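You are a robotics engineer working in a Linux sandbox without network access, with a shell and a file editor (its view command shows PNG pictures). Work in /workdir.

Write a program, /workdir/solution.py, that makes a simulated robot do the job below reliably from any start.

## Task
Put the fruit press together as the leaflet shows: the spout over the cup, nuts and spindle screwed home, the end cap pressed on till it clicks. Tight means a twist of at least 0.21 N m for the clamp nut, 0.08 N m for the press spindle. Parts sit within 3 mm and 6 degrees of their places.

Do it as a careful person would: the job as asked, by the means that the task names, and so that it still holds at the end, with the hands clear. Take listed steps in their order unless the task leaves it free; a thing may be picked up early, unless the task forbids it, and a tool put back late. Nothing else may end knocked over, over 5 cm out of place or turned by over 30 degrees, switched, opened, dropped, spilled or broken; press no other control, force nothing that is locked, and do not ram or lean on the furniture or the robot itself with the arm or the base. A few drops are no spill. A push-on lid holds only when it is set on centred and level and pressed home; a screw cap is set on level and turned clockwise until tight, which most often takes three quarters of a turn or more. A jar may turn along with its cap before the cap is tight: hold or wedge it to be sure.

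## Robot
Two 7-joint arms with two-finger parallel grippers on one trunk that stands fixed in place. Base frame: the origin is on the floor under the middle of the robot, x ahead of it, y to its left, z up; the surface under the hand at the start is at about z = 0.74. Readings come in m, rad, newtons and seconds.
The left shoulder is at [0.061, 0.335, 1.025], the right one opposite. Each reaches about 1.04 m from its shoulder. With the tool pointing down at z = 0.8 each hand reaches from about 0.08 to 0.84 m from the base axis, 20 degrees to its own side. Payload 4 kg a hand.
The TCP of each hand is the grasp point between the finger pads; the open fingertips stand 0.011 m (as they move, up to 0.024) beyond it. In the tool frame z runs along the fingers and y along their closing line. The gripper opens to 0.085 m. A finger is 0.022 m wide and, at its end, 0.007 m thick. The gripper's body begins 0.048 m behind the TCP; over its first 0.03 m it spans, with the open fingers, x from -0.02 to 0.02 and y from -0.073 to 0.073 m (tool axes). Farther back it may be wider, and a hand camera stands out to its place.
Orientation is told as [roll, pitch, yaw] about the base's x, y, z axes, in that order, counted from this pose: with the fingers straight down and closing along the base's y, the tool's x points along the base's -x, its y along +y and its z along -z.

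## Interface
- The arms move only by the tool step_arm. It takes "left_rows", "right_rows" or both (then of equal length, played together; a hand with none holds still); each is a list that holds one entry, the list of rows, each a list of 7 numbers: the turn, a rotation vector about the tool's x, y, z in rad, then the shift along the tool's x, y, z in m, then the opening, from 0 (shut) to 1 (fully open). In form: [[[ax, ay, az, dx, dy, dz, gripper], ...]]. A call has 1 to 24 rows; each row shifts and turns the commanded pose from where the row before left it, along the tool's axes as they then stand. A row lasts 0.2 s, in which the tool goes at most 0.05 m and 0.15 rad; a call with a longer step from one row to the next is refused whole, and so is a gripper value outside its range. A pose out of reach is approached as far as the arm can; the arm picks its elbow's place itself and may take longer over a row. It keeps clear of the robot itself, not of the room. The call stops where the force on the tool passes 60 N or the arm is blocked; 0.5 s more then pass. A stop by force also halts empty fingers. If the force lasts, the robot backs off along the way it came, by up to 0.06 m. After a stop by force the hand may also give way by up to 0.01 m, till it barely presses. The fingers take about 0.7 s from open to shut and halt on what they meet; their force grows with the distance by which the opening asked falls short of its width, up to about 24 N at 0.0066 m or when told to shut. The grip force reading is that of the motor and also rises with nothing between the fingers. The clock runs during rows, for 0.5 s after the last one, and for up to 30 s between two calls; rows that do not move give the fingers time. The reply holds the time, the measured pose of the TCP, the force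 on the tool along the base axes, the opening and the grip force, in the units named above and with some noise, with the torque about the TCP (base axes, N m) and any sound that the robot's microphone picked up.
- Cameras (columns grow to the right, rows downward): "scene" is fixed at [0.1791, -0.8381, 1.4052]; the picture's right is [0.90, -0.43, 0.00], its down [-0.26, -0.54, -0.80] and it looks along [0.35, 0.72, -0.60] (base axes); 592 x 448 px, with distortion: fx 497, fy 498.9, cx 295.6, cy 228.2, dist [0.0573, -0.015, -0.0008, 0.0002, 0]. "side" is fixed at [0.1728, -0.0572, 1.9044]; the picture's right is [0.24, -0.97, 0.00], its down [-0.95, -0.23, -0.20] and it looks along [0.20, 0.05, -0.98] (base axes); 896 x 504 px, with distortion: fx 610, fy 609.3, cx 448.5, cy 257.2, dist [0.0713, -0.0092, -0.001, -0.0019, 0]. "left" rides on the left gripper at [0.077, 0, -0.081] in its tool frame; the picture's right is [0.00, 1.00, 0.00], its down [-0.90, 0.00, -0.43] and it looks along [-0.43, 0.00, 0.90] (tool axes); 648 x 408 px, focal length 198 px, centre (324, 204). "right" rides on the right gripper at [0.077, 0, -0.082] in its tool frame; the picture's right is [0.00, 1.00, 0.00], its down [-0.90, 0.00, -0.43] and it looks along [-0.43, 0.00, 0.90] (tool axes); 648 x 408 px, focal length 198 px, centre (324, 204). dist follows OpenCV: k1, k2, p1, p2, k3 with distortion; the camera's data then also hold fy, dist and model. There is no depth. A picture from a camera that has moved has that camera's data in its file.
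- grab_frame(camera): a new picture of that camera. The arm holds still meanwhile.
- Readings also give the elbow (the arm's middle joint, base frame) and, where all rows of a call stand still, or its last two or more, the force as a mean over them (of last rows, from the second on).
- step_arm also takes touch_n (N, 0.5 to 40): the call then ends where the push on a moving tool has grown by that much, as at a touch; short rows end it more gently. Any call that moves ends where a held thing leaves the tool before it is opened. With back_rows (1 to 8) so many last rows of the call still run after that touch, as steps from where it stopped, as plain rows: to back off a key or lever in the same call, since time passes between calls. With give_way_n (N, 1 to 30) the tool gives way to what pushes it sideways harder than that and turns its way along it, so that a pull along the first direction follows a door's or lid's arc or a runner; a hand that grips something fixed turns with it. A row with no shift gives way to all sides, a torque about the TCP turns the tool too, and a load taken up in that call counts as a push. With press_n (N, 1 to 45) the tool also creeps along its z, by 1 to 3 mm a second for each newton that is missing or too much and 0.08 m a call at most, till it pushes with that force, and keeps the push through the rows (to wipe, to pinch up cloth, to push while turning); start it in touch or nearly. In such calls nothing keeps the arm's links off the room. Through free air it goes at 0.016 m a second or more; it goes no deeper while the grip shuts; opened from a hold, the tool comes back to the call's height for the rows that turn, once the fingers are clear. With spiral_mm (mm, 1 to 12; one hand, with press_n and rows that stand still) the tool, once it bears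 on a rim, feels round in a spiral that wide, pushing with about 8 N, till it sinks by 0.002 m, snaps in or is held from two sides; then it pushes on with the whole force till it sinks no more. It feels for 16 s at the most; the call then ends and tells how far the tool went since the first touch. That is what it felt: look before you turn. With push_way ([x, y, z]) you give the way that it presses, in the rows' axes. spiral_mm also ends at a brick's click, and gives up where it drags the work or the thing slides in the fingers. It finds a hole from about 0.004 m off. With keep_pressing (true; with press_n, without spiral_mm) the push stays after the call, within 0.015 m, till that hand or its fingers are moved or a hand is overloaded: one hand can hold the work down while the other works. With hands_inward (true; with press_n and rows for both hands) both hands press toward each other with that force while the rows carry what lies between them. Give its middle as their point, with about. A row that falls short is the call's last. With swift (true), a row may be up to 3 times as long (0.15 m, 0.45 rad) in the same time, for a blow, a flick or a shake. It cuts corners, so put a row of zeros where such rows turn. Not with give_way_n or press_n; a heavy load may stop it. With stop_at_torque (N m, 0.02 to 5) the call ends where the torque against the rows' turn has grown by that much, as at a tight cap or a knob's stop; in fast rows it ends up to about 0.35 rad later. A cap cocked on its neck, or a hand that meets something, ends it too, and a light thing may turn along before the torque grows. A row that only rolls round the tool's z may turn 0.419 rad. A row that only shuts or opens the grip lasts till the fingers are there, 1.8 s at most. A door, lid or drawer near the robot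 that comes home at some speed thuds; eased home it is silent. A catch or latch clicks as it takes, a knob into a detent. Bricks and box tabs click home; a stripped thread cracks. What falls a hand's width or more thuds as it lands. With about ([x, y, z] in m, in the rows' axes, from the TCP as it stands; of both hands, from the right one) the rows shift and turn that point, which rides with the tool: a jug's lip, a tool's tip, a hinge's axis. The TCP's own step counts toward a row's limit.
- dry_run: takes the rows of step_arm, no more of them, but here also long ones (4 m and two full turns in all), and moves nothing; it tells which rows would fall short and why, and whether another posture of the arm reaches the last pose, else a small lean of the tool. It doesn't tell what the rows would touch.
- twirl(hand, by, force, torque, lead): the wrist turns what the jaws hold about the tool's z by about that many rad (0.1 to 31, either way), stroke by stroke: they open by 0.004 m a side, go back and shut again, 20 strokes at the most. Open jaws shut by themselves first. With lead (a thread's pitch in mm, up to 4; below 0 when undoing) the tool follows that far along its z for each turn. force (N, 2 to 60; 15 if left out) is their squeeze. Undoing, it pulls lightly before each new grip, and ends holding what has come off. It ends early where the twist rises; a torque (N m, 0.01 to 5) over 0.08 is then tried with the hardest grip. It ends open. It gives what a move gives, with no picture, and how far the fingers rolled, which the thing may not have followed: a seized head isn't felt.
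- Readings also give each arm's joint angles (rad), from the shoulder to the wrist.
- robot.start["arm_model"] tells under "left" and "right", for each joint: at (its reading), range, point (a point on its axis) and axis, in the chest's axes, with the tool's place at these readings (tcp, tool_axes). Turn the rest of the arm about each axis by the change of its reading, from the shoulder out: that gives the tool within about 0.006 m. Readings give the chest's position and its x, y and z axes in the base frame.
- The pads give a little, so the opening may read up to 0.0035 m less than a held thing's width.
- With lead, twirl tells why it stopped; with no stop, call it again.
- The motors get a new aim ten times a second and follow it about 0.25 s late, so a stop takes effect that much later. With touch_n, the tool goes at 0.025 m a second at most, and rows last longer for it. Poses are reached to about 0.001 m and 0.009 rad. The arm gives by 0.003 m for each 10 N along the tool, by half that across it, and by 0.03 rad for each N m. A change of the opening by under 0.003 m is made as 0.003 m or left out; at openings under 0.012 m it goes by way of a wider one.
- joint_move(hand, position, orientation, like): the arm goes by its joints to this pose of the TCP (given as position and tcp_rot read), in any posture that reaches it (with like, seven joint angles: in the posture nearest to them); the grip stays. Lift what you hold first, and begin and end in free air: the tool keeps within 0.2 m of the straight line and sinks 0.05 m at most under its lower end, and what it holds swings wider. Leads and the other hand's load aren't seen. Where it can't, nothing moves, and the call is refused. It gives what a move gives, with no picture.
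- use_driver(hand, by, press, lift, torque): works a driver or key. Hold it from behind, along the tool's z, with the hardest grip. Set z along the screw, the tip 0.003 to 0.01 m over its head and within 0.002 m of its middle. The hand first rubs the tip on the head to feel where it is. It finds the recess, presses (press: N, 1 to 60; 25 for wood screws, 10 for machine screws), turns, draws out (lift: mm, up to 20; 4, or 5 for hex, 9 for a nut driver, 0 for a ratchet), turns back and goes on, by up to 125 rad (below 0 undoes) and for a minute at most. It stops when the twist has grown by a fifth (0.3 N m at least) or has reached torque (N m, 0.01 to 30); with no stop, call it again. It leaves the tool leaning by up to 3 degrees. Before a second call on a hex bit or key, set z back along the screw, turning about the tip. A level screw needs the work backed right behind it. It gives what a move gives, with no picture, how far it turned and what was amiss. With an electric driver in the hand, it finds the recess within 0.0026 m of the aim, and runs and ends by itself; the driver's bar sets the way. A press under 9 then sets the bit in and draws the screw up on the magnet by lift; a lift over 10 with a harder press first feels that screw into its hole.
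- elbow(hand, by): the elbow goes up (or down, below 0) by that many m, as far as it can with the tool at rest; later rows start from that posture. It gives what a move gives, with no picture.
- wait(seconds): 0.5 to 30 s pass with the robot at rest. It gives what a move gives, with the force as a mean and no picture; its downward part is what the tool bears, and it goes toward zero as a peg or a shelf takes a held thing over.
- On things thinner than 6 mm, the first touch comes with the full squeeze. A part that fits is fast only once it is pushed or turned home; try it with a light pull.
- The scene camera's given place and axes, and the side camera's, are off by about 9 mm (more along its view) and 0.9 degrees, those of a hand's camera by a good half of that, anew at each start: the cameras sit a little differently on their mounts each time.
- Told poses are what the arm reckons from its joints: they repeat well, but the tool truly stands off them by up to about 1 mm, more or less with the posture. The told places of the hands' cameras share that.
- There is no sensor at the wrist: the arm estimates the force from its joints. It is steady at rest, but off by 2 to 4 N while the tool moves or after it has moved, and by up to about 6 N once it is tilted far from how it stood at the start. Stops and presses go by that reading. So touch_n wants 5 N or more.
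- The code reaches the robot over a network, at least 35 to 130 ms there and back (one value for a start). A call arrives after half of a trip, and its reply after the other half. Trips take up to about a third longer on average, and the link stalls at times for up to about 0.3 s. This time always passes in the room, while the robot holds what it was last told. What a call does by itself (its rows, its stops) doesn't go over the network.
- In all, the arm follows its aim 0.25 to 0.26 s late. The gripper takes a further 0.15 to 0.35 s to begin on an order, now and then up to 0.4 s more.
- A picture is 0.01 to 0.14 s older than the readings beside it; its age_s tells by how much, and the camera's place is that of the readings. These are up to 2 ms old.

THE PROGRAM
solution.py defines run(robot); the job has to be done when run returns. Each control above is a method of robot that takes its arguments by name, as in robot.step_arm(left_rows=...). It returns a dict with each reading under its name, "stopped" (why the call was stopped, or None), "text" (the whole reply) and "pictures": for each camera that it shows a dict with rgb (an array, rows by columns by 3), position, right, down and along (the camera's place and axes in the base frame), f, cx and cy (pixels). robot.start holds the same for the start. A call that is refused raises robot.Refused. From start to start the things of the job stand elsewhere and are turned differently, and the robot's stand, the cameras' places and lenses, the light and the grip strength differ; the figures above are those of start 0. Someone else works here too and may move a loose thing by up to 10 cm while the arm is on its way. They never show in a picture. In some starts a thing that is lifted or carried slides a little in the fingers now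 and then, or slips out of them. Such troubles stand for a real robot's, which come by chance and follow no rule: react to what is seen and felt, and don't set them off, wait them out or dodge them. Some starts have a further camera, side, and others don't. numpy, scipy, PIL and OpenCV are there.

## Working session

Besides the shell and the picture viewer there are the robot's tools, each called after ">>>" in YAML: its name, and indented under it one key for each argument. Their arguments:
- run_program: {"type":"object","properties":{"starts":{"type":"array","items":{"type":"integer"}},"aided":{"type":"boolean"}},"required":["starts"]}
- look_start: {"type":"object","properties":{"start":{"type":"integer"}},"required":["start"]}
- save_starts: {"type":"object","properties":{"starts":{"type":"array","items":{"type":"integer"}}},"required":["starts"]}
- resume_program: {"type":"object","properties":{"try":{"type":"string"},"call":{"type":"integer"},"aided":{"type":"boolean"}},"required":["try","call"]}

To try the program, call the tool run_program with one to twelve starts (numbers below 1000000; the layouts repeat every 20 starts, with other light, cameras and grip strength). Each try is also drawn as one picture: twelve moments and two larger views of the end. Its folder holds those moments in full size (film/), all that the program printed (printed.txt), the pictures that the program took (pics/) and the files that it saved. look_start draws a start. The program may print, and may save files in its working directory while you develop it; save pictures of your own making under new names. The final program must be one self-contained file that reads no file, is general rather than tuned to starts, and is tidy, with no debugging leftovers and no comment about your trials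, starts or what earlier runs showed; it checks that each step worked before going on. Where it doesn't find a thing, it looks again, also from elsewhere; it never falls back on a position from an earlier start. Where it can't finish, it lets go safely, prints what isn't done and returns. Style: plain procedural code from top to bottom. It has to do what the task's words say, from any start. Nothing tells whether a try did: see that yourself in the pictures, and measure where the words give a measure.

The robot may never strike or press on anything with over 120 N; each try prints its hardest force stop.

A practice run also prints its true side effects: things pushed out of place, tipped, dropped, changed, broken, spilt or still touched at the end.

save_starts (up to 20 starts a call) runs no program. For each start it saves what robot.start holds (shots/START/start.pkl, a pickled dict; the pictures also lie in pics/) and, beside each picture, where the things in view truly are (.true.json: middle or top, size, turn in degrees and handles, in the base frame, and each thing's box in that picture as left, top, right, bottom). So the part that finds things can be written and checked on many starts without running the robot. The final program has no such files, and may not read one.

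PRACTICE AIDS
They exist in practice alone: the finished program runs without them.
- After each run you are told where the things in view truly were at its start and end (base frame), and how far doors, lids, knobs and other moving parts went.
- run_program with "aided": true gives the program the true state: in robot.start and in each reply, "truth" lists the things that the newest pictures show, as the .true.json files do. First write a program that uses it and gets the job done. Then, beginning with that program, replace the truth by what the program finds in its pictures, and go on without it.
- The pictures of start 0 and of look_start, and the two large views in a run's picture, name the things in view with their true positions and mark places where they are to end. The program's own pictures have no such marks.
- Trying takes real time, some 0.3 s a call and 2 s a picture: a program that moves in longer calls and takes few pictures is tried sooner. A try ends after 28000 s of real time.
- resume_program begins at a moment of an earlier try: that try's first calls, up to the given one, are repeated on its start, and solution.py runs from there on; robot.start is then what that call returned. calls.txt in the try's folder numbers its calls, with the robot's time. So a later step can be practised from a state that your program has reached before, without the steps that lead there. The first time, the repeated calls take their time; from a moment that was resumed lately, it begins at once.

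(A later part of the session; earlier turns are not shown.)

>>> run_program:
  starts: [9,10,11,12,13,14,15,16,17,18,19]

```text
start 9: the program ran to its end; ended at 81 s after 58 calls; force stops 0; side effects: none; picture: runs/007_start9/film.png
truly, at the start (base frame, m): press base middle [0.419, 0.063, 0.837], turned -13.0 degrees; juice cup middle [0.488, -0.342, 0.768], turned 90.0 degrees; juice tray middle [0.561, 0.42, 0.764], turned -86.0 degrees; press basket middle [0.537, 0.262, 0.777], turned -101.0 degrees; strainer disc middle [0.389, 0.265, 0.76], turned 61.0 degrees; plunger middle [0.382, 0.417, 0.785], turned 87.0 degrees; yoke bar middle [0.56, -0.24, 0.758], turned -90.0 degrees; hand wheel middle [0.395, -0.383, 0.755], turned -109.0 degrees; spacer sleeve middle [0.602, -0.078, 0.77], turned -37.0 degrees; thick washer middle [0.312, -0.426, 0.744], turned -48.0 degrees; spacer sleeve middle [0.506, -0.184, 0.78], turned -83.0 degrees; thick washer middle [0.422, -0.184, 0.754], turned -103.0 degrees; press spindle middle [0.458, -0.285, 0.764], turned -134.0 degrees; end cap middle [0.412, -0.289, 0.759], turned -124.0 degrees; clamp nut middle [0.484, -0.089, 0.751], turned -73.0 degrees; clamp nut middle [0.342, -0.271, 0.759], turned 67.0 degrees
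truly, at the end (base frame, m): press base middle [0.419, 0.063, 0.837], turned -13.0 degrees; juice cup middle [0.488, -0.342, 0.768], turned 90.0 degrees; juice tray middle [0.561, 0.42, 0.764], turned -86.0 degrees; press basket middle [0.537, 0.262, 0.777], turned -101.0 degrees; strainer disc middle [0.389, 0.265, 0.76], turned 61.0 degrees; plunger middle [0.382, 0.417, 0.785], turned 87.0 degrees; yoke bar middle [0.56, -0.24, 0.758], turned -90.0 degrees; hand wheel middle [0.395, -0.383, 0.755], turned -109.0 degrees; spacer sleeve middle [0.602, -0.078, 0.77], turned -37.0 degrees; thick washer middle [0.312, -0.426, 0.744], turned -48.0 degrees; spacer sleeve middle [0.506, -0.184, 0.78], turned -83.0 degrees; thick washer middle [0.422, -0.184, 0.754], turned -103.0 degrees; press spindle middle [0.458, -0.285, 0.764], turned -134.0 degrees; end cap middle [0.412, -0.289, 0.759], turned -124.0 degrees; clamp nut middle [0.484, -0.089, 0.751], turned -73.0 degrees; clamp nut middle [0.342, -0.271, 0.759], turned 67.0 degrees
[-0.757, 0.255, 0.016, 1.452, -0.003, 1.436, 2.346]
[-0.74, 0.251, 0.04, 1.452, -0.01, 1.436, 2.353]
[0.326, 0.077, -0.161, 1.845, 0.185, 0.962, 1.004]
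[-0.75, 0.255, 0.026, 1.452, -0.005, 1.436, 2.347]
[0.595, 0.237, -0.19, 1.655, 0.288, 1.051, 0.677]
[-0.752, 0.253, 0.031, 1.456, -0.01, 1.431, 2.354]

start 10: the program ran to its end; ended at 85 s after 60 calls; force stops 0; side effects: none; picture: runs/007_start10/film.png
truly, at the start (base frame, m): press base middle [0.53, 0.028, 0.837], turned -91.0 degrees; juice cup middle [0.538, -0.342, 0.768], turned 90.0 degrees; juice tray middle [0.609, 0.436, 0.764], turned -133.0 degrees; press basket middle [0.587, 0.285, 0.777], turned 91.0 degrees; strainer disc middle [0.485, 0.278, 0.76], turned 97.0 degrees; plunger middle [0.41, 0.45, 0.785], turned 134.0 degrees; yoke bar middle [0.605, -0.282, 0.758], turned -94.0 degrees; hand wheel middle [0.379, -0.337, 0.756], turned 73.0 degrees; spacer sleeve middle [0.353, -0.407, 0.77], turned -147.0 degrees; thick washer middle [0.343, 0.014, 0.744], turned 57.0 degrees; spacer sleeve middle [0.538, -0.195, 0.78], turned 90.0 degrees; thick washer middle [0.47, -0.195, 0.754], turned 90.0 degrees; press spindle middle [0.538, -0.265, 0.787], turned 90.0 degrees; end cap middle [0.481, -0.237, 0.759], turned 151.0 degrees; clamp nut middle [0.381, 0.106, 0.749], turned -77.0 degrees; clamp nut middle [0.385, -0.169, 0.759], turned 24.0 degrees
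truly, at the end (base frame, m): press base middle [0.53, 0.028, 0.837], turned -91.0 degrees; juice cup middle [0.538, -0.342, 0.768], turned 90.0 degrees; juice tray middle [0.609, 0.436, 0.764], turned -133.0 degrees; press basket middle [0.587, 0.285, 0.777], turned 91.0 degrees; strainer disc middle [0.485, 0.278, 0.76], turned 97.0 degrees; plunger middle [0.41, 0.45, 0.785], turned 134.0 degrees; yoke bar middle [0.605, -0.282, 0.758], turned -94.0 degrees; hand wheel middle [0.379, -0.337, 0.756], turned 73.0 degrees; spacer sleeve middle [0.353, -0.407, 0.77], turned -147.0 degrees; thick washer middle [0.343, 0.014, 0.744], turned 57.0 degrees; spacer sleeve middle [0.538, -0.195, 0.78], turned 90.0 degrees; thick washer middle [0.47, -0.195, 0.754], turned 90.0 degrees; press spindle middle [0.538, -0.265, 0.787], turned 90.0 degrees; end cap middle [0.481, -0.237, 0.759], turned 151.0 degrees; clamp nut middle [0.381, 0.106, 0.749], turned -77.0 degrees; clamp nut middle [0.385, -0.169, 0.759], turned 24.0 degrees
[-0.733, 0.253, 0.049, 1.454, -0.01, 1.433, 2.358]
[-0.782, 0.253, -0.009, 1.456, -0.002, 1.433, 2.346]
[0.312, 0.077, -0.169, 1.85, 0.176, 0.956, 1.009]
[-0.754, 0.253, 0.019, 1.454, -0.003, 1.435, 2.344]
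[0.623, 0.239, -0.159, 1.653, 0.284, 1.051, 0.679]
[-0.744, 0.257, 0.044, 1.449, -0.017, 1.44, 2.361]

start 11: the program ran to its end; ended at 84 s after 60 calls; force stops 0; side effects: none; picture: runs/007_start11/film.png
truly, at the start (base frame, m): press base middle [0.435, 0.09, 0.837], turned -88.0 degrees; juice cup middle [0.438, -0.292, 0.768], turned 90.0 degrees; juice tray middle [0.475, 0.541, 0.762], turned -10.0 degrees; press basket middle [0.51, 0.282, 0.777], turned 58.0 degrees; strainer disc middle [0.259, 0.187, 0.75], turned 73.0 degrees; plunger middle [0.3, 0.477, 0.785], turned 1.0 degrees; yoke bar middle [0.51, -0.19, 0.758], turned -90.0 degrees; hand wheel middle [0.325, -0.346, 0.752], turned 52.0 degrees; spacer sleeve middle [0.408, -0.103, 0.78], turned 18.0 degrees; thick washer middle [0.495, -0.318, 0.754], turned 50.0 degrees; spacer sleeve middle [0.408, -0.163, 0.78], turned -40.0 degrees; thick washer middle [0.35, -0.157, 0.754], turned 97.0 degrees; press spindle middle [0.403, -0.223, 0.764], turned 179.0 degrees; end cap middle [0.357, -0.229, 0.759], turned 1.0 degrees; clamp nut middle [0.259, -0.062, 0.759], turned -144.0 degrees; clamp nut middle [0.242, 0.044, 0.749], turned -99.0 degrees
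truly, at the end (base frame, m): press base middle [0.435, 0.09, 0.837], turned -88.0 degrees; juice cup middle [0.438, -0.292, 0.768], turned 90.0 degrees; juice tray middle [0.475, 0.541, 0.762], turned -10.0 degrees; press basket middle [0.51, 0.282, 0.777], turned 58.0 degrees; strainer disc middle [0.259, 0.187, 0.75], turned 73.0 degrees; plunger middle [0.3, 0.477, 0.785], turned 1.0 degrees; yoke bar middle [0.51, -0.19, 0.758], turned -90.0 degrees; hand wheel middle [0.325, -0.346, 0.752], turned 52.0 degrees; spacer sleeve middle [0.408, -0.103, 0.78], turned 18.0 degrees; thick washer middle [0.495, -0.318, 0.754], turned 50.0 degrees; spacer sleeve middle [0.408, -0.163, 0.78], turned -40.0 degrees; thick washer middle [0.35, -0.157, 0.754], turned 97.0 degrees; press spindle middle [0.403, -0.223, 0.764], turned 179.0 degrees; end cap middle [0.357, -0.229, 0.759], turned 1.0 degrees; clamp nut middle [0.259, -0.062, 0.759], turned -144.0 degrees; clamp nut middle [0.242, 0.044, 0.749], turned -99.0 degrees
[-0.764, 0.253, 0.002, 1.456, 0.003, 1.431, 2.339]
[-0.775, 0.258, -0.009, 1.445, 0.007, 1.442, 2.332]
[0.332, 0.077, -0.152, 1.85, 0.183, 0.956, 1.0]
[-0.745, 0.253, 0.038, 1.454, -0.014, 1.435, 2.354]
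[0.625, 0.236, -0.155, 1.66, 0.284, 1.045, 0.684]
[-0.775, 0.255, 0.002, 1.449, -0.007, 1.438, 2.349]

start 12: the program ran to its end; ended at 76 s after 58 calls; force stops 0; side effects: none; picture: runs/007_start12/film.png
truly, at the start (base frame, m): press base middle [0.456, 0.037, 0.837], turned 2.0 degrees; juice cup middle [0.447, -0.327, 0.768], turned 92.0 degrees; juice tray middle [0.542, 0.476, 0.759], turned 89.0 degrees; press basket middle [0.534, 0.338, 0.777], turned 60.0 degrees; strainer disc middle [0.33, 0.333, 0.76], turned 153.0 degrees; plunger middle [0.368, 0.46, 0.785], turned 127.0 degrees; yoke bar middle [0.514, -0.223, 0.758], turned -88.0 degrees; hand wheel middle [0.273, -0.423, 0.746], turned -5.0 degrees; spacer sleeve middle [0.458, -0.425, 0.77], turned 174.0 degrees; thick washer middle [0.27, 0.135, 0.744], turned -43.0 degrees; spacer sleeve middle [0.441, -0.181, 0.78], turned 92.0 degrees; thick washer middle [0.346, -0.184, 0.754], turned 179.0 degrees; press spindle middle [0.396, -0.187, 0.764], turned 34.0 degrees; end cap middle [0.363, -0.251, 0.759], turned 92.0 degrees; clamp nut middle [0.254, -0.28, 0.751], turned -152.0 degrees; clamp nut middle [0.262, -0.029, 0.749], turned -141.0 degrees
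truly, at the end (base frame, m): press base middle [0.456, 0.037, 0.837], turned 2.0 degrees; juice cup middle [0.447, -0.327, 0.768], turned 92.0 degrees; juice tray middle [0.542, 0.476, 0.759], turned 89.0 degrees; press basket middle [0.534, 0.338, 0.777], turned 60.0 degrees; strainer disc middle [0.33, 0.333, 0.76], turned 153.0 degrees; plunger middle [0.368, 0.46, 0.785], turned 127.0 degrees; yoke bar middle [0.514, -0.223, 0.758], turned -88.0 degrees; hand wheel middle [0.273, -0.423, 0.746], turned -5.0 degrees; spacer sleeve middle [0.458, -0.425, 0.77], turned 174.0 degrees; thick washer middle [0.27, 0.135, 0.744], turned -43.0 degrees; spacer sleeve middle [0.441, -0.181, 0.78], turned 92.0 degrees; thick washer middle [0.346, -0.184, 0.754], turned 179.0 degrees; press spindle middle [0.396, -0.187, 0.764], turned 34.0 degrees; end cap middle [0.363, -0.251, 0.759], turned 92.0 degrees; clamp nut middle [0.254, -0.28, 0.751], turned -152.0 degrees; clamp nut middle [0.262, -0.029, 0.749], turned -141.0 degrees
[-0.778, 0.257, -0.012, 1.45, 0.005, 1.436, 2.337]
[-0.775, 0.257, -0.005, 1.449, 0.0, 1.438, 2.34]
[0.325, 0.075, -0.162, 1.852, 0.182, 0.953, 1.005]
[-0.757, 0.253, 0.014, 1.454, -0.002, 1.435, 2.342]
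[0.595, 0.236, -0.197, 1.66, 0.3, 1.047, 0.665]
[-0.754, 0.25, 0.026, 1.459, -0.01, 1.429, 2.351]

start 13: the program ran to its end; ended at 82 s after 58 calls; force stops 0; side effects: none; picture: runs/007_start13/film.png
truly, at the start (base frame, m): press base middle [0.433, 0.101, 0.837], turned 95.0 degrees; juice cup middle [0.488, -0.292, 0.768], turned 90.0 degrees; juice tray middle [0.587, 0.522, 0.762], turned 68.0 degrees; press basket middle [0.539, 0.341, 0.777], turned 92.0 degrees; strainer disc middle [0.329, 0.314, 0.76], turned 60.0 degrees; plunger middle [0.37, 0.452, 0.785], turned 123.0 degrees; yoke bar middle [0.56, -0.19, 0.758], turned -90.0 degrees; hand wheel middle [0.413, -0.402, 0.746], turned -100.0 degrees; spacer sleeve middle [0.578, 0.232, 0.77], turned -156.0 degrees; thick washer middle [0.318, -0.278, 0.754], turned 160.0 degrees; spacer sleeve middle [0.489, -0.178, 0.78], turned -49.0 degrees; thick washer middle [0.391, -0.165, 0.754], turned -120.0 degrees; press spindle middle [0.461, -0.232, 0.764], turned -46.0 degrees; end cap middle [0.408, -0.212, 0.759], turned 90.0 degrees; clamp nut middle [0.319, -0.342, 0.753], turned 77.0 degrees; clamp nut middle [0.498, -0.384, 0.749], turned 65.0 degrees
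truly, at the end (base frame, m): press base middle [0.433, 0.101, 0.837], turned 95.0 degrees; juice cup middle [0.488, -0.292, 0.768], turned 90.0 degrees; juice tray middle [0.587, 0.522, 0.762], turned 68.0 degrees; press basket middle [0.539, 0.341, 0.777], turned 92.0 degrees; strainer disc middle [0.329, 0.314, 0.76], turned 60.0 degrees; plunger middle [0.37, 0.452, 0.785], turned 123.0 degrees; yoke bar middle [0.56, -0.19, 0.758], turned -90.0 degrees; hand wheel middle [0.413, -0.402, 0.746], turned -100.0 degrees; spacer sleeve middle [0.578, 0.232, 0.77], turned -156.0 degrees; thick washer middle [0.318, -0.278, 0.754], turned 160.0 degrees; spacer sleeve middle [0.489, -0.178, 0.78], turned -49.0 degrees; thick washer middle [0.391, -0.165, 0.754], turned -120.0 degrees; press spindle middle [0.461, -0.232, 0.764], turned -46.0 degrees; end cap middle [0.408, -0.212, 0.759], turned 90.0 degrees; clamp nut middle [0.319, -0.342, 0.753], turned 77.0 degrees; clamp nut middle [0.498, -0.384, 0.749], turned 65.0 degrees
[-0.745, 0.251, 0.024, 1.456, 0.002, 1.433, 2.339]
[-0.759, 0.253, 0.01, 1.454, 0.002, 1.433, 2.337]
[0.326, 0.077, -0.152, 1.845, 0.175, 0.96, 1.016]
[-0.735, 0.255, 0.051, 1.452, -0.016, 1.438, 2.358]
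[0.628, 0.234, -0.155, 1.662, 0.288, 1.045, 0.677]
[-0.749, 0.258, 0.028, 1.447, -0.009, 1.442, 2.354]

start 14: the program ran to its end; ended at 80 s after 59 calls; force stops 0; side effects: none; picture: runs/007_start14/film.png
truly, at the start (base frame, m): press base middle [0.553, 0.095, 0.837], turned -95.0 degrees; juice cup middle [0.588, -0.292, 0.768], turned 90.0 degrees; juice tray middle [0.643, 0.512, 0.764], turned 5.0 degrees; press basket middle [0.661, 0.327, 0.777], turned -4.0 degrees; strainer disc middle [0.539, 0.323, 0.76], turned -49.0 degrees; plunger middle [0.468, 0.479, 0.785], turned -26.0 degrees; yoke bar middle [0.66, -0.19, 0.758], turned -90.0 degrees; hand wheel middle [0.421, -0.395, 0.746], turned 140.0 degrees; spacer sleeve middle [0.413, 0.072, 0.77], turned -85.0 degrees; thick washer middle [0.507, -0.371, 0.744], turned -25.0 degrees; spacer sleeve middle [0.588, -0.145, 0.78], turned 90.0 degrees; thick washer middle [0.491, -0.175, 0.754], turned 45.0 degrees; press spindle middle [0.567, -0.187, 0.764], turned 7.0 degrees; end cap middle [0.527, -0.237, 0.759], turned -36.0 degrees; clamp nut middle [0.477, -0.062, 0.759], turned 99.0 degrees; clamp nut middle [0.623, -0.375, 0.749], turned -58.0 degrees
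truly, at the end (base frame, m): press base middle [0.553, 0.095, 0.837], turned -95.0 degrees; juice cup middle [0.588, -0.292, 0.768], turned 90.0 degrees; juice tray middle [0.643, 0.512, 0.764], turned 5.0 degrees; press basket middle [0.661, 0.327, 0.777], turned -4.0 degrees; strainer disc middle [0.539, 0.323, 0.76], turned -49.0 degrees; plunger middle [0.468, 0.479, 0.785], turned -26.0 degrees; yoke bar middle [0.66, -0.19, 0.758], turned -90.0 degrees; hand wheel middle [0.421, -0.395, 0.746], turned 140.0 degrees; spacer sleeve middle [0.413, 0.072, 0.77], turned -85.0 degrees; thick washer middle [0.507, -0.371, 0.744], turned -25.0 degrees; spacer sleeve middle [0.588, -0.145, 0.78], turned 90.0 degrees; thick washer middle [0.491, -0.175, 0.754], turned 45.0 degrees; press spindle middle [0.567, -0.187, 0.764], turned 7.0 degrees; end cap middle [0.527, -0.237, 0.759], turned -36.0 degrees; clamp nut middle [0.477, -0.062, 0.759], turned 99.0 degrees; clamp nut middle [0.623, -0.375, 0.749], turned -58.0 degrees
[-0.733, 0.253, 0.051, 1.454, -0.012, 1.436, 2.353]
[-0.784, 0.253, -0.016, 1.454, 0.005, 1.433, 2.335]
[0.311, 0.077, -0.175, 1.85, 0.185, 0.956, 1.0]
[-0.764, 0.253, 0.007, 1.45, 0.0, 1.438, 2.342]
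[0.595, 0.241, -0.194, 1.655, 0.293, 1.051, 0.674]
[-0.754, 0.251, 0.026, 1.456, -0.009, 1.431, 2.353]

start 15: the program ran to its end; ended at 78 s after 59 calls; force stops 0; side effects: none; picture: runs/007_start15/film.png
truly, at the start (base frame, m): press base middle [0.55, 0.036, 0.837], turned -97.0 degrees; juice cup middle [0.538, -0.342, 0.768], turned 90.0 degrees; juice tray middle [0.617, 0.468, 0.763], turned 20.0 degrees; press basket middle [0.623, 0.252, 0.777], turned 2.0 degrees; strainer disc middle [0.368, 0.143, 0.75], turned -113.0 degrees; plunger middle [0.421, 0.368, 0.785], turned 27.0 degrees; yoke bar middle [0.61, -0.24, 0.758], turned -90.0 degrees; hand wheel middle [0.356, -0.329, 0.756], turned 102.0 degrees; spacer sleeve middle [0.406, -0.422, 0.75], turned 2.0 degrees; thick washer middle [0.332, 0.055, 0.744], turned 162.0 degrees; spacer sleeve middle [0.458, -0.208, 0.78], turned 51.0 degrees; thick washer middle [0.443, -0.254, 0.754], turned 46.0 degrees; press spindle middle [0.538, -0.265, 0.787], turned 90.0 degrees; end cap middle [0.484, -0.26, 0.759], turned -107.0 degrees; clamp nut middle [0.546, -0.412, 0.749], turned -98.0 degrees; clamp nut middle [0.394, -0.014, 0.749], turned 165.0 degrees
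truly, at the end (base frame, m): press base middle [0.55, 0.036, 0.837], turned -97.0 degrees; juice cup middle [0.538, -0.342, 0.768], turned 90.0 degrees; juice tray middle [0.617, 0.468, 0.763], turned 20.0 degrees; press basket middle [0.623, 0.252, 0.777], turned 2.0 degrees; strainer disc middle [0.368, 0.143, 0.75], turned -113.0 degrees; plunger middle [0.421, 0.368, 0.785], turned 27.0 degrees; yoke bar middle [0.61, -0.24, 0.758], turned -90.0 degrees; hand wheel middle [0.356, -0.329, 0.756], turned 102.0 degrees; spacer sleeve middle [0.406, -0.422, 0.75], turned 2.0 degrees; thick washer middle [0.332, 0.055, 0.744], turned 162.0 degrees; spacer sleeve middle [0.458, -0.208, 0.78], turned 51.0 degrees; thick washer middle [0.443, -0.254, 0.754], turned 46.0 degrees; press spindle middle [0.538, -0.265, 0.787], turned 90.0 degrees; end cap middle [0.484, -0.26, 0.759], turned -107.0 degrees; clamp nut middle [0.546, -0.412, 0.749], turned -98.0 degrees; clamp nut middle [0.394, -0.014, 0.749], turned 165.0 degrees
[-0.78, 0.258, -0.014, 1.447, 0.0, 1.442, 2.34]
[-0.78, 0.253, -0.017, 1.456, 0.009, 1.429, 2.335]
[0.328, 0.077, -0.155, 1.85, 0.183, 0.956, 1.004]
[-0.737, 0.251, 0.045, 1.454, -0.01, 1.435, 2.353]
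[0.595, 0.237, -0.19, 1.656, 0.29, 1.049, 0.679]
[-0.754, 0.26, 0.026, 1.445, -0.009, 1.443, 2.351]

start 16: the program ran to its end; ended at 80 s after 62 calls; force stops 0; side effects: none; picture: runs/007_start16/film.png
truly, at the start (base frame, m): press base middle [0.412, 0.083, 0.837], turned -87.0 degrees; juice cup middle [0.418, -0.291, 0.768], turned -28.0 degrees; juice tray middle [0.513, 0.525, 0.761], turned 36.0 degrees; press basket middle [0.485, 0.307, 0.777], turned -35.0 degrees; strainer disc middle [0.274, 0.291, 0.76], turned 116.0 degrees; plunger middle [0.304, 0.454, 0.785], turned 90.0 degrees; yoke bar middle [0.51, -0.19, 0.758], turned -90.0 degrees; hand wheel middle [0.325, -0.291, 0.756], turned -9.0 degrees; spacer sleeve middle [0.369, -0.055, 0.78], turned -11.0 degrees; thick washer middle [0.236, -0.286, 0.744], turned -37.0 degrees; spacer sleeve middle [0.443, -0.175, 0.78], turned -98.0 degrees; thick washer middle [0.352, -0.166, 0.754], turned -74.0 degrees; press spindle middle [0.438, -0.215, 0.787], turned 90.0 degrees; end cap middle [0.358, -0.212, 0.759], turned 90.0 degrees; clamp nut middle [0.27, 0.096, 0.749], turned 171.0 degrees; clamp nut middle [0.229, -0.004, 0.749], turned 87.0 degrees
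truly, at the end (base frame, m): press base middle [0.412, 0.083, 0.837], turned -87.0 degrees; juice cup middle [0.418, -0.291, 0.768], turned -28.0 degrees; juice tray middle [0.513, 0.525, 0.761], turned 36.0 degrees; press basket middle [0.485, 0.307, 0.777], turned -35.0 degrees; strainer disc middle [0.274, 0.291, 0.76], turned 116.0 degrees; plunger middle [0.304, 0.454, 0.785], turned 90.0 degrees; yoke bar middle [0.51, -0.19, 0.758], turned -90.0 degrees; hand wheel middle [0.325, -0.291, 0.756], turned -9.0 degrees; spacer sleeve middle [0.369, -0.055, 0.78], turned -11.0 degrees; thick washer middle [0.236, -0.286, 0.744], turned -37.0 degrees; spacer sleeve middle [0.443, -0.175, 0.78], turned -98.0 degrees; thick washer middle [0.352, -0.166, 0.754], turned -74.0 degrees; press spindle middle [0.438, -0.215, 0.787], turned 90.0 degrees; end cap middle [0.358, -0.212, 0.759], turned 90.0 degrees; clamp nut middle [0.27, 0.096, 0.749], turned 171.0 degrees; clamp nut middle [0.229, -0.004, 0.749], turned 87.0 degrees
[-0.777, 0.255, -0.007, 1.452, 0.002, 1.435, 2.34]
[-0.777, 0.257, -0.007, 1.447, 0.0, 1.44, 2.34]
[0.344, 0.077, -0.145, 1.85, 0.187, 0.956, 0.998]
[-0.763, 0.258, 0.007, 1.447, 0.003, 1.442, 2.339]
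[0.595, 0.239, -0.194, 1.651, 0.29, 1.056, 0.675]
[-0.75, 0.255, 0.028, 1.452, -0.007, 1.438, 2.351]

start 17: the program ran to its end; ended at 84 s after 59 calls; force stops 0; side effects: none; picture: runs/007_start17/film.png
truly, at the start (base frame, m): press base middle [0.492, 0.142, 0.837], turned 107.0 degrees; juice cup middle [0.538, -0.242, 0.768], turned 90.0 degrees; juice tray middle [0.651, 0.579, 0.759], turned 172.0 degrees; press basket middle [0.593, 0.397, 0.777], turned -37.0 degrees; strainer disc middle [0.395, 0.388, 0.76], turned -4.0 degrees; plunger middle [0.42, 0.529, 0.785], turned 90.0 degrees; yoke bar middle [0.61, -0.14, 0.758], turned -90.0 degrees; hand wheel middle [0.502, -0.368, 0.746], turned -96.0 degrees; spacer sleeve middle [0.652, 0.082, 0.77], turned -106.0 degrees; thick washer middle [0.708, -0.243, 0.744], turned 177.0 degrees; spacer sleeve middle [0.538, -0.095, 0.78], turned 90.0 degrees; thick washer middle [0.499, -0.085, 0.754], turned -100.0 degrees; press spindle middle [0.454, -0.129, 0.764], turned 11.0 degrees; end cap middle [0.479, -0.174, 0.759], turned -6.0 degrees; clamp nut middle [0.429, -0.339, 0.749], turned 70.0 degrees; clamp nut middle [0.416, -0.264, 0.759], turned -131.0 degrees
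truly, at the end (base frame, m): press base middle [0.492, 0.142, 0.837], turned 107.0 degrees; juice cup middle [0.538, -0.242, 0.768], turned 90.0 degrees; juice tray middle [0.651, 0.579, 0.759], turned 172.0 degrees; press basket middle [0.593, 0.397, 0.777], turned -37.0 degrees; strainer disc middle [0.395, 0.388, 0.76], turned -4.0 degrees; plunger middle [0.42, 0.529, 0.785], turned 90.0 degrees; yoke bar middle [0.61, -0.14, 0.758], turned -90.0 degrees; hand wheel middle [0.502, -0.368, 0.746], turned -96.0 degrees; spacer sleeve middle [0.652, 0.082, 0.77], turned -106.0 degrees; thick washer middle [0.708, -0.243, 0.744], turned 177.0 degrees; spacer sleeve middle [0.538, -0.095, 0.78], turned 90.0 degrees; thick washer middle [0.499, -0.085, 0.754], turned -100.0 degrees; press spindle middle [0.454, -0.129, 0.764], turned 11.0 degrees; end cap middle [0.479, -0.174, 0.759], turned -6.0 degrees; clamp nut middle [0.429, -0.339, 0.749], turned 70.0 degrees; clamp nut middle [0.416, -0.264, 0.759], turned -131.0 degrees
[-0.791, 0.255, -0.028, 1.45, 0.009, 1.435, 2.332]
[-0.764, 0.258, 0.002, 1.45, 0.007, 1.436, 2.332]
[0.325, 0.077, -0.162, 1.848, 0.183, 0.956, 1.004]
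[-0.752, 0.253, 0.026, 1.454, -0.007, 1.435, 2.351]
[0.592, 0.237, -0.197, 1.658, 0.295, 1.049, 0.674]
[-0.763, 0.257, 0.016, 1.452, -0.007, 1.436, 2.347]

start 18: the program ran to its end; ended at 81 s after 60 calls; force stops 0; side effects: none; picture: runs/007_start18/film.png
truly, at the start (base frame, m): press base middle [0.441, 0.046, 0.837], turned -75.0 degrees; juice cup middle [0.438, -0.342, 0.768], turned 90.0 degrees; juice tray middle [0.47, 0.545, 0.76], turned 146.0 degrees; press basket middle [0.516, 0.287, 0.777], turned 173.0 degrees; strainer disc middle [0.281, 0.5, 0.76], turned 175.0 degrees; plunger middle [0.315, 0.398, 0.785], turned 89.0 degrees; yoke bar middle [0.51, -0.24, 0.758], turned -90.0 degrees; hand wheel middle [0.438, -0.135, 0.756], turned -79.0 degrees; spacer sleeve middle [0.243, -0.338, 0.77], turned 27.0 degrees; thick washer middle [0.713, -0.222, 0.744], turned -25.0 degrees; spacer sleeve middle [0.438, -0.195, 0.78], turned 90.0 degrees; thick washer middle [0.392, -0.219, 0.754], turned -165.0 degrees; press spindle middle [0.418, -0.291, 0.764], turned 157.0 degrees; end cap middle [0.358, -0.262, 0.759], turned 90.0 degrees; clamp nut middle [0.265, -0.143, 0.759], turned -85.0 degrees; clamp nut middle [0.282, -0.046, 0.749], turned -63.0 degrees
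truly, at the end (base frame, m): press base middle [0.441, 0.046, 0.837], turned -75.0 degrees; juice cup middle [0.438, -0.342, 0.768], turned 90.0 degrees; juice tray middle [0.47, 0.545, 0.76], turned 146.0 degrees; press basket middle [0.516, 0.287, 0.777], turned 173.0 degrees; strainer disc middle [0.281, 0.5, 0.76], turned 175.0 degrees; plunger middle [0.315, 0.398, 0.785], turned 89.0 degrees; yoke bar middle [0.51, -0.24, 0.758], turned -90.0 degrees; hand wheel middle [0.438, -0.135, 0.756], turned -79.0 degrees; spacer sleeve middle [0.243, -0.338, 0.77], turned 27.0 degrees; thick washer middle [0.713, -0.222, 0.744], turned -25.0 degrees; spacer sleeve middle [0.438, -0.195, 0.78], turned 90.0 degrees; thick washer middle [0.392, -0.219, 0.754], turned -165.0 degrees; press spindle middle [0.418, -0.291, 0.764], turned 157.0 degrees; end cap middle [0.358, -0.262, 0.759], turned 90.0 degrees; clamp nut middle [0.265, -0.143, 0.759], turned -85.0 degrees; clamp nut middle [0.282, -0.046, 0.749], turned -63.0 degrees
[-0.803, 0.257, -0.04, 1.452, 0.009, 1.433, 2.335]
[-0.78, 0.253, -0.007, 1.456, -0.002, 1.429, 2.346]
[0.335, 0.079, -0.15, 1.847, 0.183, 0.962, 1.002]
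[-0.749, 0.253, 0.024, 1.454, 0.0, 1.436, 2.342]
[0.585, 0.241, -0.199, 1.649, 0.286, 1.054, 0.684]
[-0.764, 0.255, 0.014, 1.45, -0.009, 1.436, 2.349]

start 19: the program ran to its end; ended at 83 s after 61 calls; force stops 0; side effects: none; picture: runs/007_start19/film.png
truly, at the start (base frame, m): press base middle [0.621, 0.162, 0.837], turned -82.0 degrees; juice cup middle [0.638, -0.242, 0.768], turned 90.0 degrees; juice tray middle [0.715, 0.506, 0.764], turned -170.0 degrees; press basket middle [0.693, 0.365, 0.777], turned 89.0 degrees; strainer disc middle [0.572, 0.356, 0.76], turned 57.0 degrees; plunger middle [0.522, 0.555, 0.785], turned -144.0 degrees; yoke bar middle [0.71, -0.14, 0.758], turned -90.0 degrees; hand wheel middle [0.489, -0.127, 0.756], turned -37.0 degrees; spacer sleeve middle [0.553, -0.306, 0.77], turned -18.0 degrees; thick washer middle [0.436, -0.311, 0.744], turned -103.0 degrees; spacer sleeve middle [0.638, -0.095, 0.78], turned 90.0 degrees; thick washer middle [0.556, -0.199, 0.754], turned -174.0 degrees; press spindle middle [0.638, -0.165, 0.787], turned 90.0 degrees; end cap middle [0.563, -0.148, 0.759], turned 41.0 degrees; clamp nut middle [0.514, 0.011, 0.751], turned 169.0 degrees; clamp nut middle [0.475, 0.176, 0.749], turned 52.0 degrees
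truly, at the end (base frame, m): press base middle [0.621, 0.162, 0.837], turned -82.0 degrees; juice cup middle [0.638, -0.242, 0.768], turned 90.0 degrees; juice tray middle [0.715, 0.506, 0.764], turned -170.0 degrees; press basket middle [0.693, 0.365, 0.777], turned 89.0 degrees; strainer disc middle [0.572, 0.356, 0.76], turned 57.0 degrees; plunger middle [0.522, 0.555, 0.785], turned -144.0 degrees; yoke bar middle [0.71, -0.14, 0.758], turned -90.0 degrees; hand wheel middle [0.489, -0.127, 0.756], turned -37.0 degrees; spacer sleeve middle [0.553, -0.306, 0.77], turned -18.0 degrees; thick washer middle [0.436, -0.311, 0.744], turned -103.0 degrees; spacer sleeve middle [0.638, -0.095, 0.78], turned 90.0 degrees; thick washer middle [0.556, -0.199, 0.754], turned -174.0 degrees; press spindle middle [0.638, -0.165, 0.787], turned 90.0 degrees; end cap middle [0.563, -0.148, 0.759], turned 41.0 degrees; clamp nut middle [0.514, 0.011, 0.751], turned 169.0 degrees; clamp nut middle [0.475, 0.176, 0.749], turned 52.0 degrees
[-0.782, 0.257, -0.01, 1.45, 0.0, 1.436, 2.342]
[-0.805, 0.257, -0.045, 1.45, 0.01, 1.435, 2.334]
[0.326, 0.077, -0.155, 1.845, 0.176, 0.958, 1.005]
[-0.752, 0.255, 0.03, 1.449, -0.012, 1.44, 2.354]
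[0.602, 0.241, -0.19, 1.653, 0.297, 1.054, 0.675]
[-0.754, 0.255, 0.023, 1.452, -0.003, 1.435, 2.346]
```

```bash
cd /workdir; ls; ls src tools runs | head -80; cat src/*.py
```

```text
pics
runs
shots
solution.py
src
start0
tools
v
runs:
002_start2
003_start2
004_start2
005_start2
006_start0
006_start1
006_start2
006_start3
006_start4
006_start5
006_start6
006_start7
006_start8
006_start9
007_start10
007_start11
007_start12
007_start13
007_start14
007_start15
007_start16
007_start17
007_start18
007_start19
007_start9

src:
00_head.py
10_arm.py
20_pictures.py

tools:
ba.py
dev.py
explore_lib.py
fk.py
geo.py
m.py
sheet.py
"""Put the fruit press together as the leaflet shows.

Both hand cameras are calibrated from a survey of the table. Every part is found by fitting a
small edge model to several pictures, is looked at again just before it is taken, is checked in
the hand, is set down by touch and is checked in its place before the next step begins.
Lengths are in metres, except in the part models, which are written in millimetres.
"""
from types import SimpleNamespace as Record

import cv2
import numpy as np
from scipy.optimize import least_squares
from scipy.spatial.transform import Rotation

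PI = np.pi
MM = 0.001
UP = np.array([0.0, 0.0, 1.0])
SIDE = {"left": 1, "right": -1}
TOOL_DOWN = np.diag([-1.0, 1.0, -1.0])
BOARD_THICKNESS = 0.010

# The hand camera as it is meant to sit on the tool; its true seat is found in calibrate().
CAMERA_PLACE = np.array([0.077, 0.0, -0.082])
CAMERA_AXES = np.array([[0, -0.90245, -0.4308], [1, 0, 0], [0, -0.4308, 0.90245]])

S = Record()  # what the program knows of the robot and the table


class Trouble(Exception):
    """A step did not work out; the caller may look again and retry."""


# ---------------------------------------------------------------- geometry

def turn(vector):
    return Rotation.from_rotvec(vector).as_matrix()


def spin(angle):
    return turn([0, 0, angle])


def norm(v):
    return np.linalg.norm(v, axis=-1)


def unit(v):
    return v / (norm(v)[..., None] + 1e-12)


def wrap(angle, period=2 * PI):
    return (angle + period / 2) % period - period / 2


def heading(angle):
    angle = np.asarray(angle, float)
    return np.stack([np.cos(angle), np.sin(angle), 0 * angle], -1)


def lean_of(axis):
    """The level rotation vector that tips the vertical onto this axis."""
    hinge = np.cross(UP, axis)
    if norm(hinge) < 1e-9:
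        return np.array([0.0 if axis[2] > 0 else PI, 0.0, 0.0])
    return unit(hinge) * np.arctan2(norm(hinge), axis[2])


def yaw_of(axes):
    """The turn about the vertical that is left once the lean of the z axis is taken out."""
    level = turn(-lean_of(axes[:, 2])) @ axes
    return np.arctan2(level[1, 0], level[0, 0])


def pose(p, yaw, lean=(0, 0, 0)):
    """A tool pose. The yaw is not wrapped, so it also tells how far the wrist is wound."""
    lean = np.array(lean, float)
    return Record(p=np.array(p, float), yaw=float(yaw), lean=lean, R=turn(lean) @ spin(yaw) @ TOOL_DOWN)


def pose_from(p, axes, near_yaw):
    upright = axes @ TOOL_DOWN
    return pose(p, near_yaw + wrap(yaw_of(upright) - near_yaw), lean_of(upright[:, 2]))


def shifted(at, by):
    return pose(at.p + by, at.yaw, at.lean)


def between(a, b, share):
    return pose(a.p + share * (b.p - a.p), a.yaw + share * (b.yaw - a.yaw), a.lean + share * (b.lean - a.lean))


# ---------------------------------------------------------------- moving the arms

def command(name, **arguments):
    reply = getattr(S.robot, name)(**arguments)
    if "left_position" in reply:
        S.reading = reply
    return reply


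def measured(hand):
    axes = Rotation.from_euler("xyz", S.reading[hand + "_tcp_rot"]).as_matrix() @ TOOL_DOWN
    wound = SIDE[hand] * (2.4 - S.reading[hand + "_joint angles"][6])
    return pose_from(S.reading[hand + "_position"], axes, wound)


def jaw_width(hand):
    return S.reading[hand + "_gripper_width"]


def tip_reach(width):
    """How far the fingertips stand beyond the TCP at this opening."""
    return np.sqrt(0.05715 ** 2 - (width / 2 - 0.0049) ** 2) - 0.0325


def row(hand, a, b):
    rotation = Rotation.from_matrix(a.R.T @ b.R).as_rotvec()
    return [float(x) for x in (*rotation, *(a.R.T @ (b.p - a.p)), S.jaw[hand] / 0.085)]


def play(hand, poses, **options):
    """Send one row for each pose. Returns the last reply."""
    for first in range(0, len(poses), 24):
        chunk = [S.aim[hand]] + poses[first:first + 24]
        rows = [row(hand, a, b) for a, b in zip(chunk, chunk[1:])]
        reply = command("step_arm", **{hand + "_rows": [rows]}, **options)
        now, goal = measured(hand), chunk[-1]
        astray = norm(now.p - goal.p) > 0.008 or norm(now.R - goal.R).max() > 0.04
        S.aim[hand] = now if reply["stopped"] or astray or "press_n" in options else goal
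        if reply["stopped"] or astray:
            break
    return reply


def line(a, b, step):
    angle = abs(b.yaw - a.yaw) + norm(b.lean - a.lean)
    count = int(max(1, np.ceil(norm(b.p - a.p) / step), np.ceil(angle / 0.14)))
    return [between(a, b, (i + 1) / count) for i in range(count)]


def go(hand, *goals, step=0.045):
    """Move through free air by way of these poses and come to rest at the last."""
    for attempt in range(2):
        corners = [S.aim[hand], *(goals[-1:] if attempt else goals)]
        poses = [q for a, b in zip(corners, corners[1:]) for q in line(a, b, step)]
        reply = play(hand, poses + poses[-1:])
        now = measured(hand)
        if reply["stopped"] or norm(now.p - goals[-1].p) > 0.008 or norm(now.R - goals[-1].R).max() > 0.04:
            raise Trouble(f"the {hand} arm fell short of its goal: {reply['stopped']}")
        if norm(now.p - goals[-1].p) < 0.0016:
            return
        S.aim[hand] = now


def set_jaw(hand, width):
    S.jaw[hand] = float(np.clip(width, 0, 0.085))
    return play(hand, [S.aim[hand]] * 3)


# ---------------------------------------------------------------- pictures

def seat_camera(view, seat):
    view.c = view.p + view.R @ (CAMERA_PLACE + seat[:3])
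    view.C = view.R @ turn(seat[3:]) @ CAMERA_AXES


def make_view(hand, picture, position, width):
    axes = np.stack([picture["right"], picture["down"], picture["along"]], 1) @ CAMERA_AXES.T
    view = Record(hand=hand, rgb=picture["rgb"], p=np.array(position), R=Rotation.from_matrix(axes).as_matrix(),
                  f=picture["f"], centre=np.array([picture["cx"], picture["cy"]]) - 0.5, width=width)
    soft = cv2.GaussianBlur(np.sqrt(view.rgb.astype(np.float32)), (0, 0), 0.7)
    soft *= 12 / np.percentile(soft[:220], 80)
    view.gx, view.gy = cv2.Scharr(soft, -1, 1, 0) / 32, cv2.Scharr(soft, -1, 0, 1) / 32
    seat_camera(view, S.seat[hand])
    return view


def snap(hand):
    picture = command("grab_frame", camera=hand)["pictures"][hand]
    return make_view(hand, picture, S.reading[hand + "_position"], jaw_width(hand))


def project(view, points):
    d = (points - view.c) @ view.C
    return d[..., :2] / np.maximum(d[..., 2:], 1e-3) * view.f + view.centre


def rays(view, pixels):
    flat = (pixels - view.centre) / view.f
    return unit(np.concatenate([flat, np.ones_like(flat[..., :1])], -1) @ view.C.T)
```

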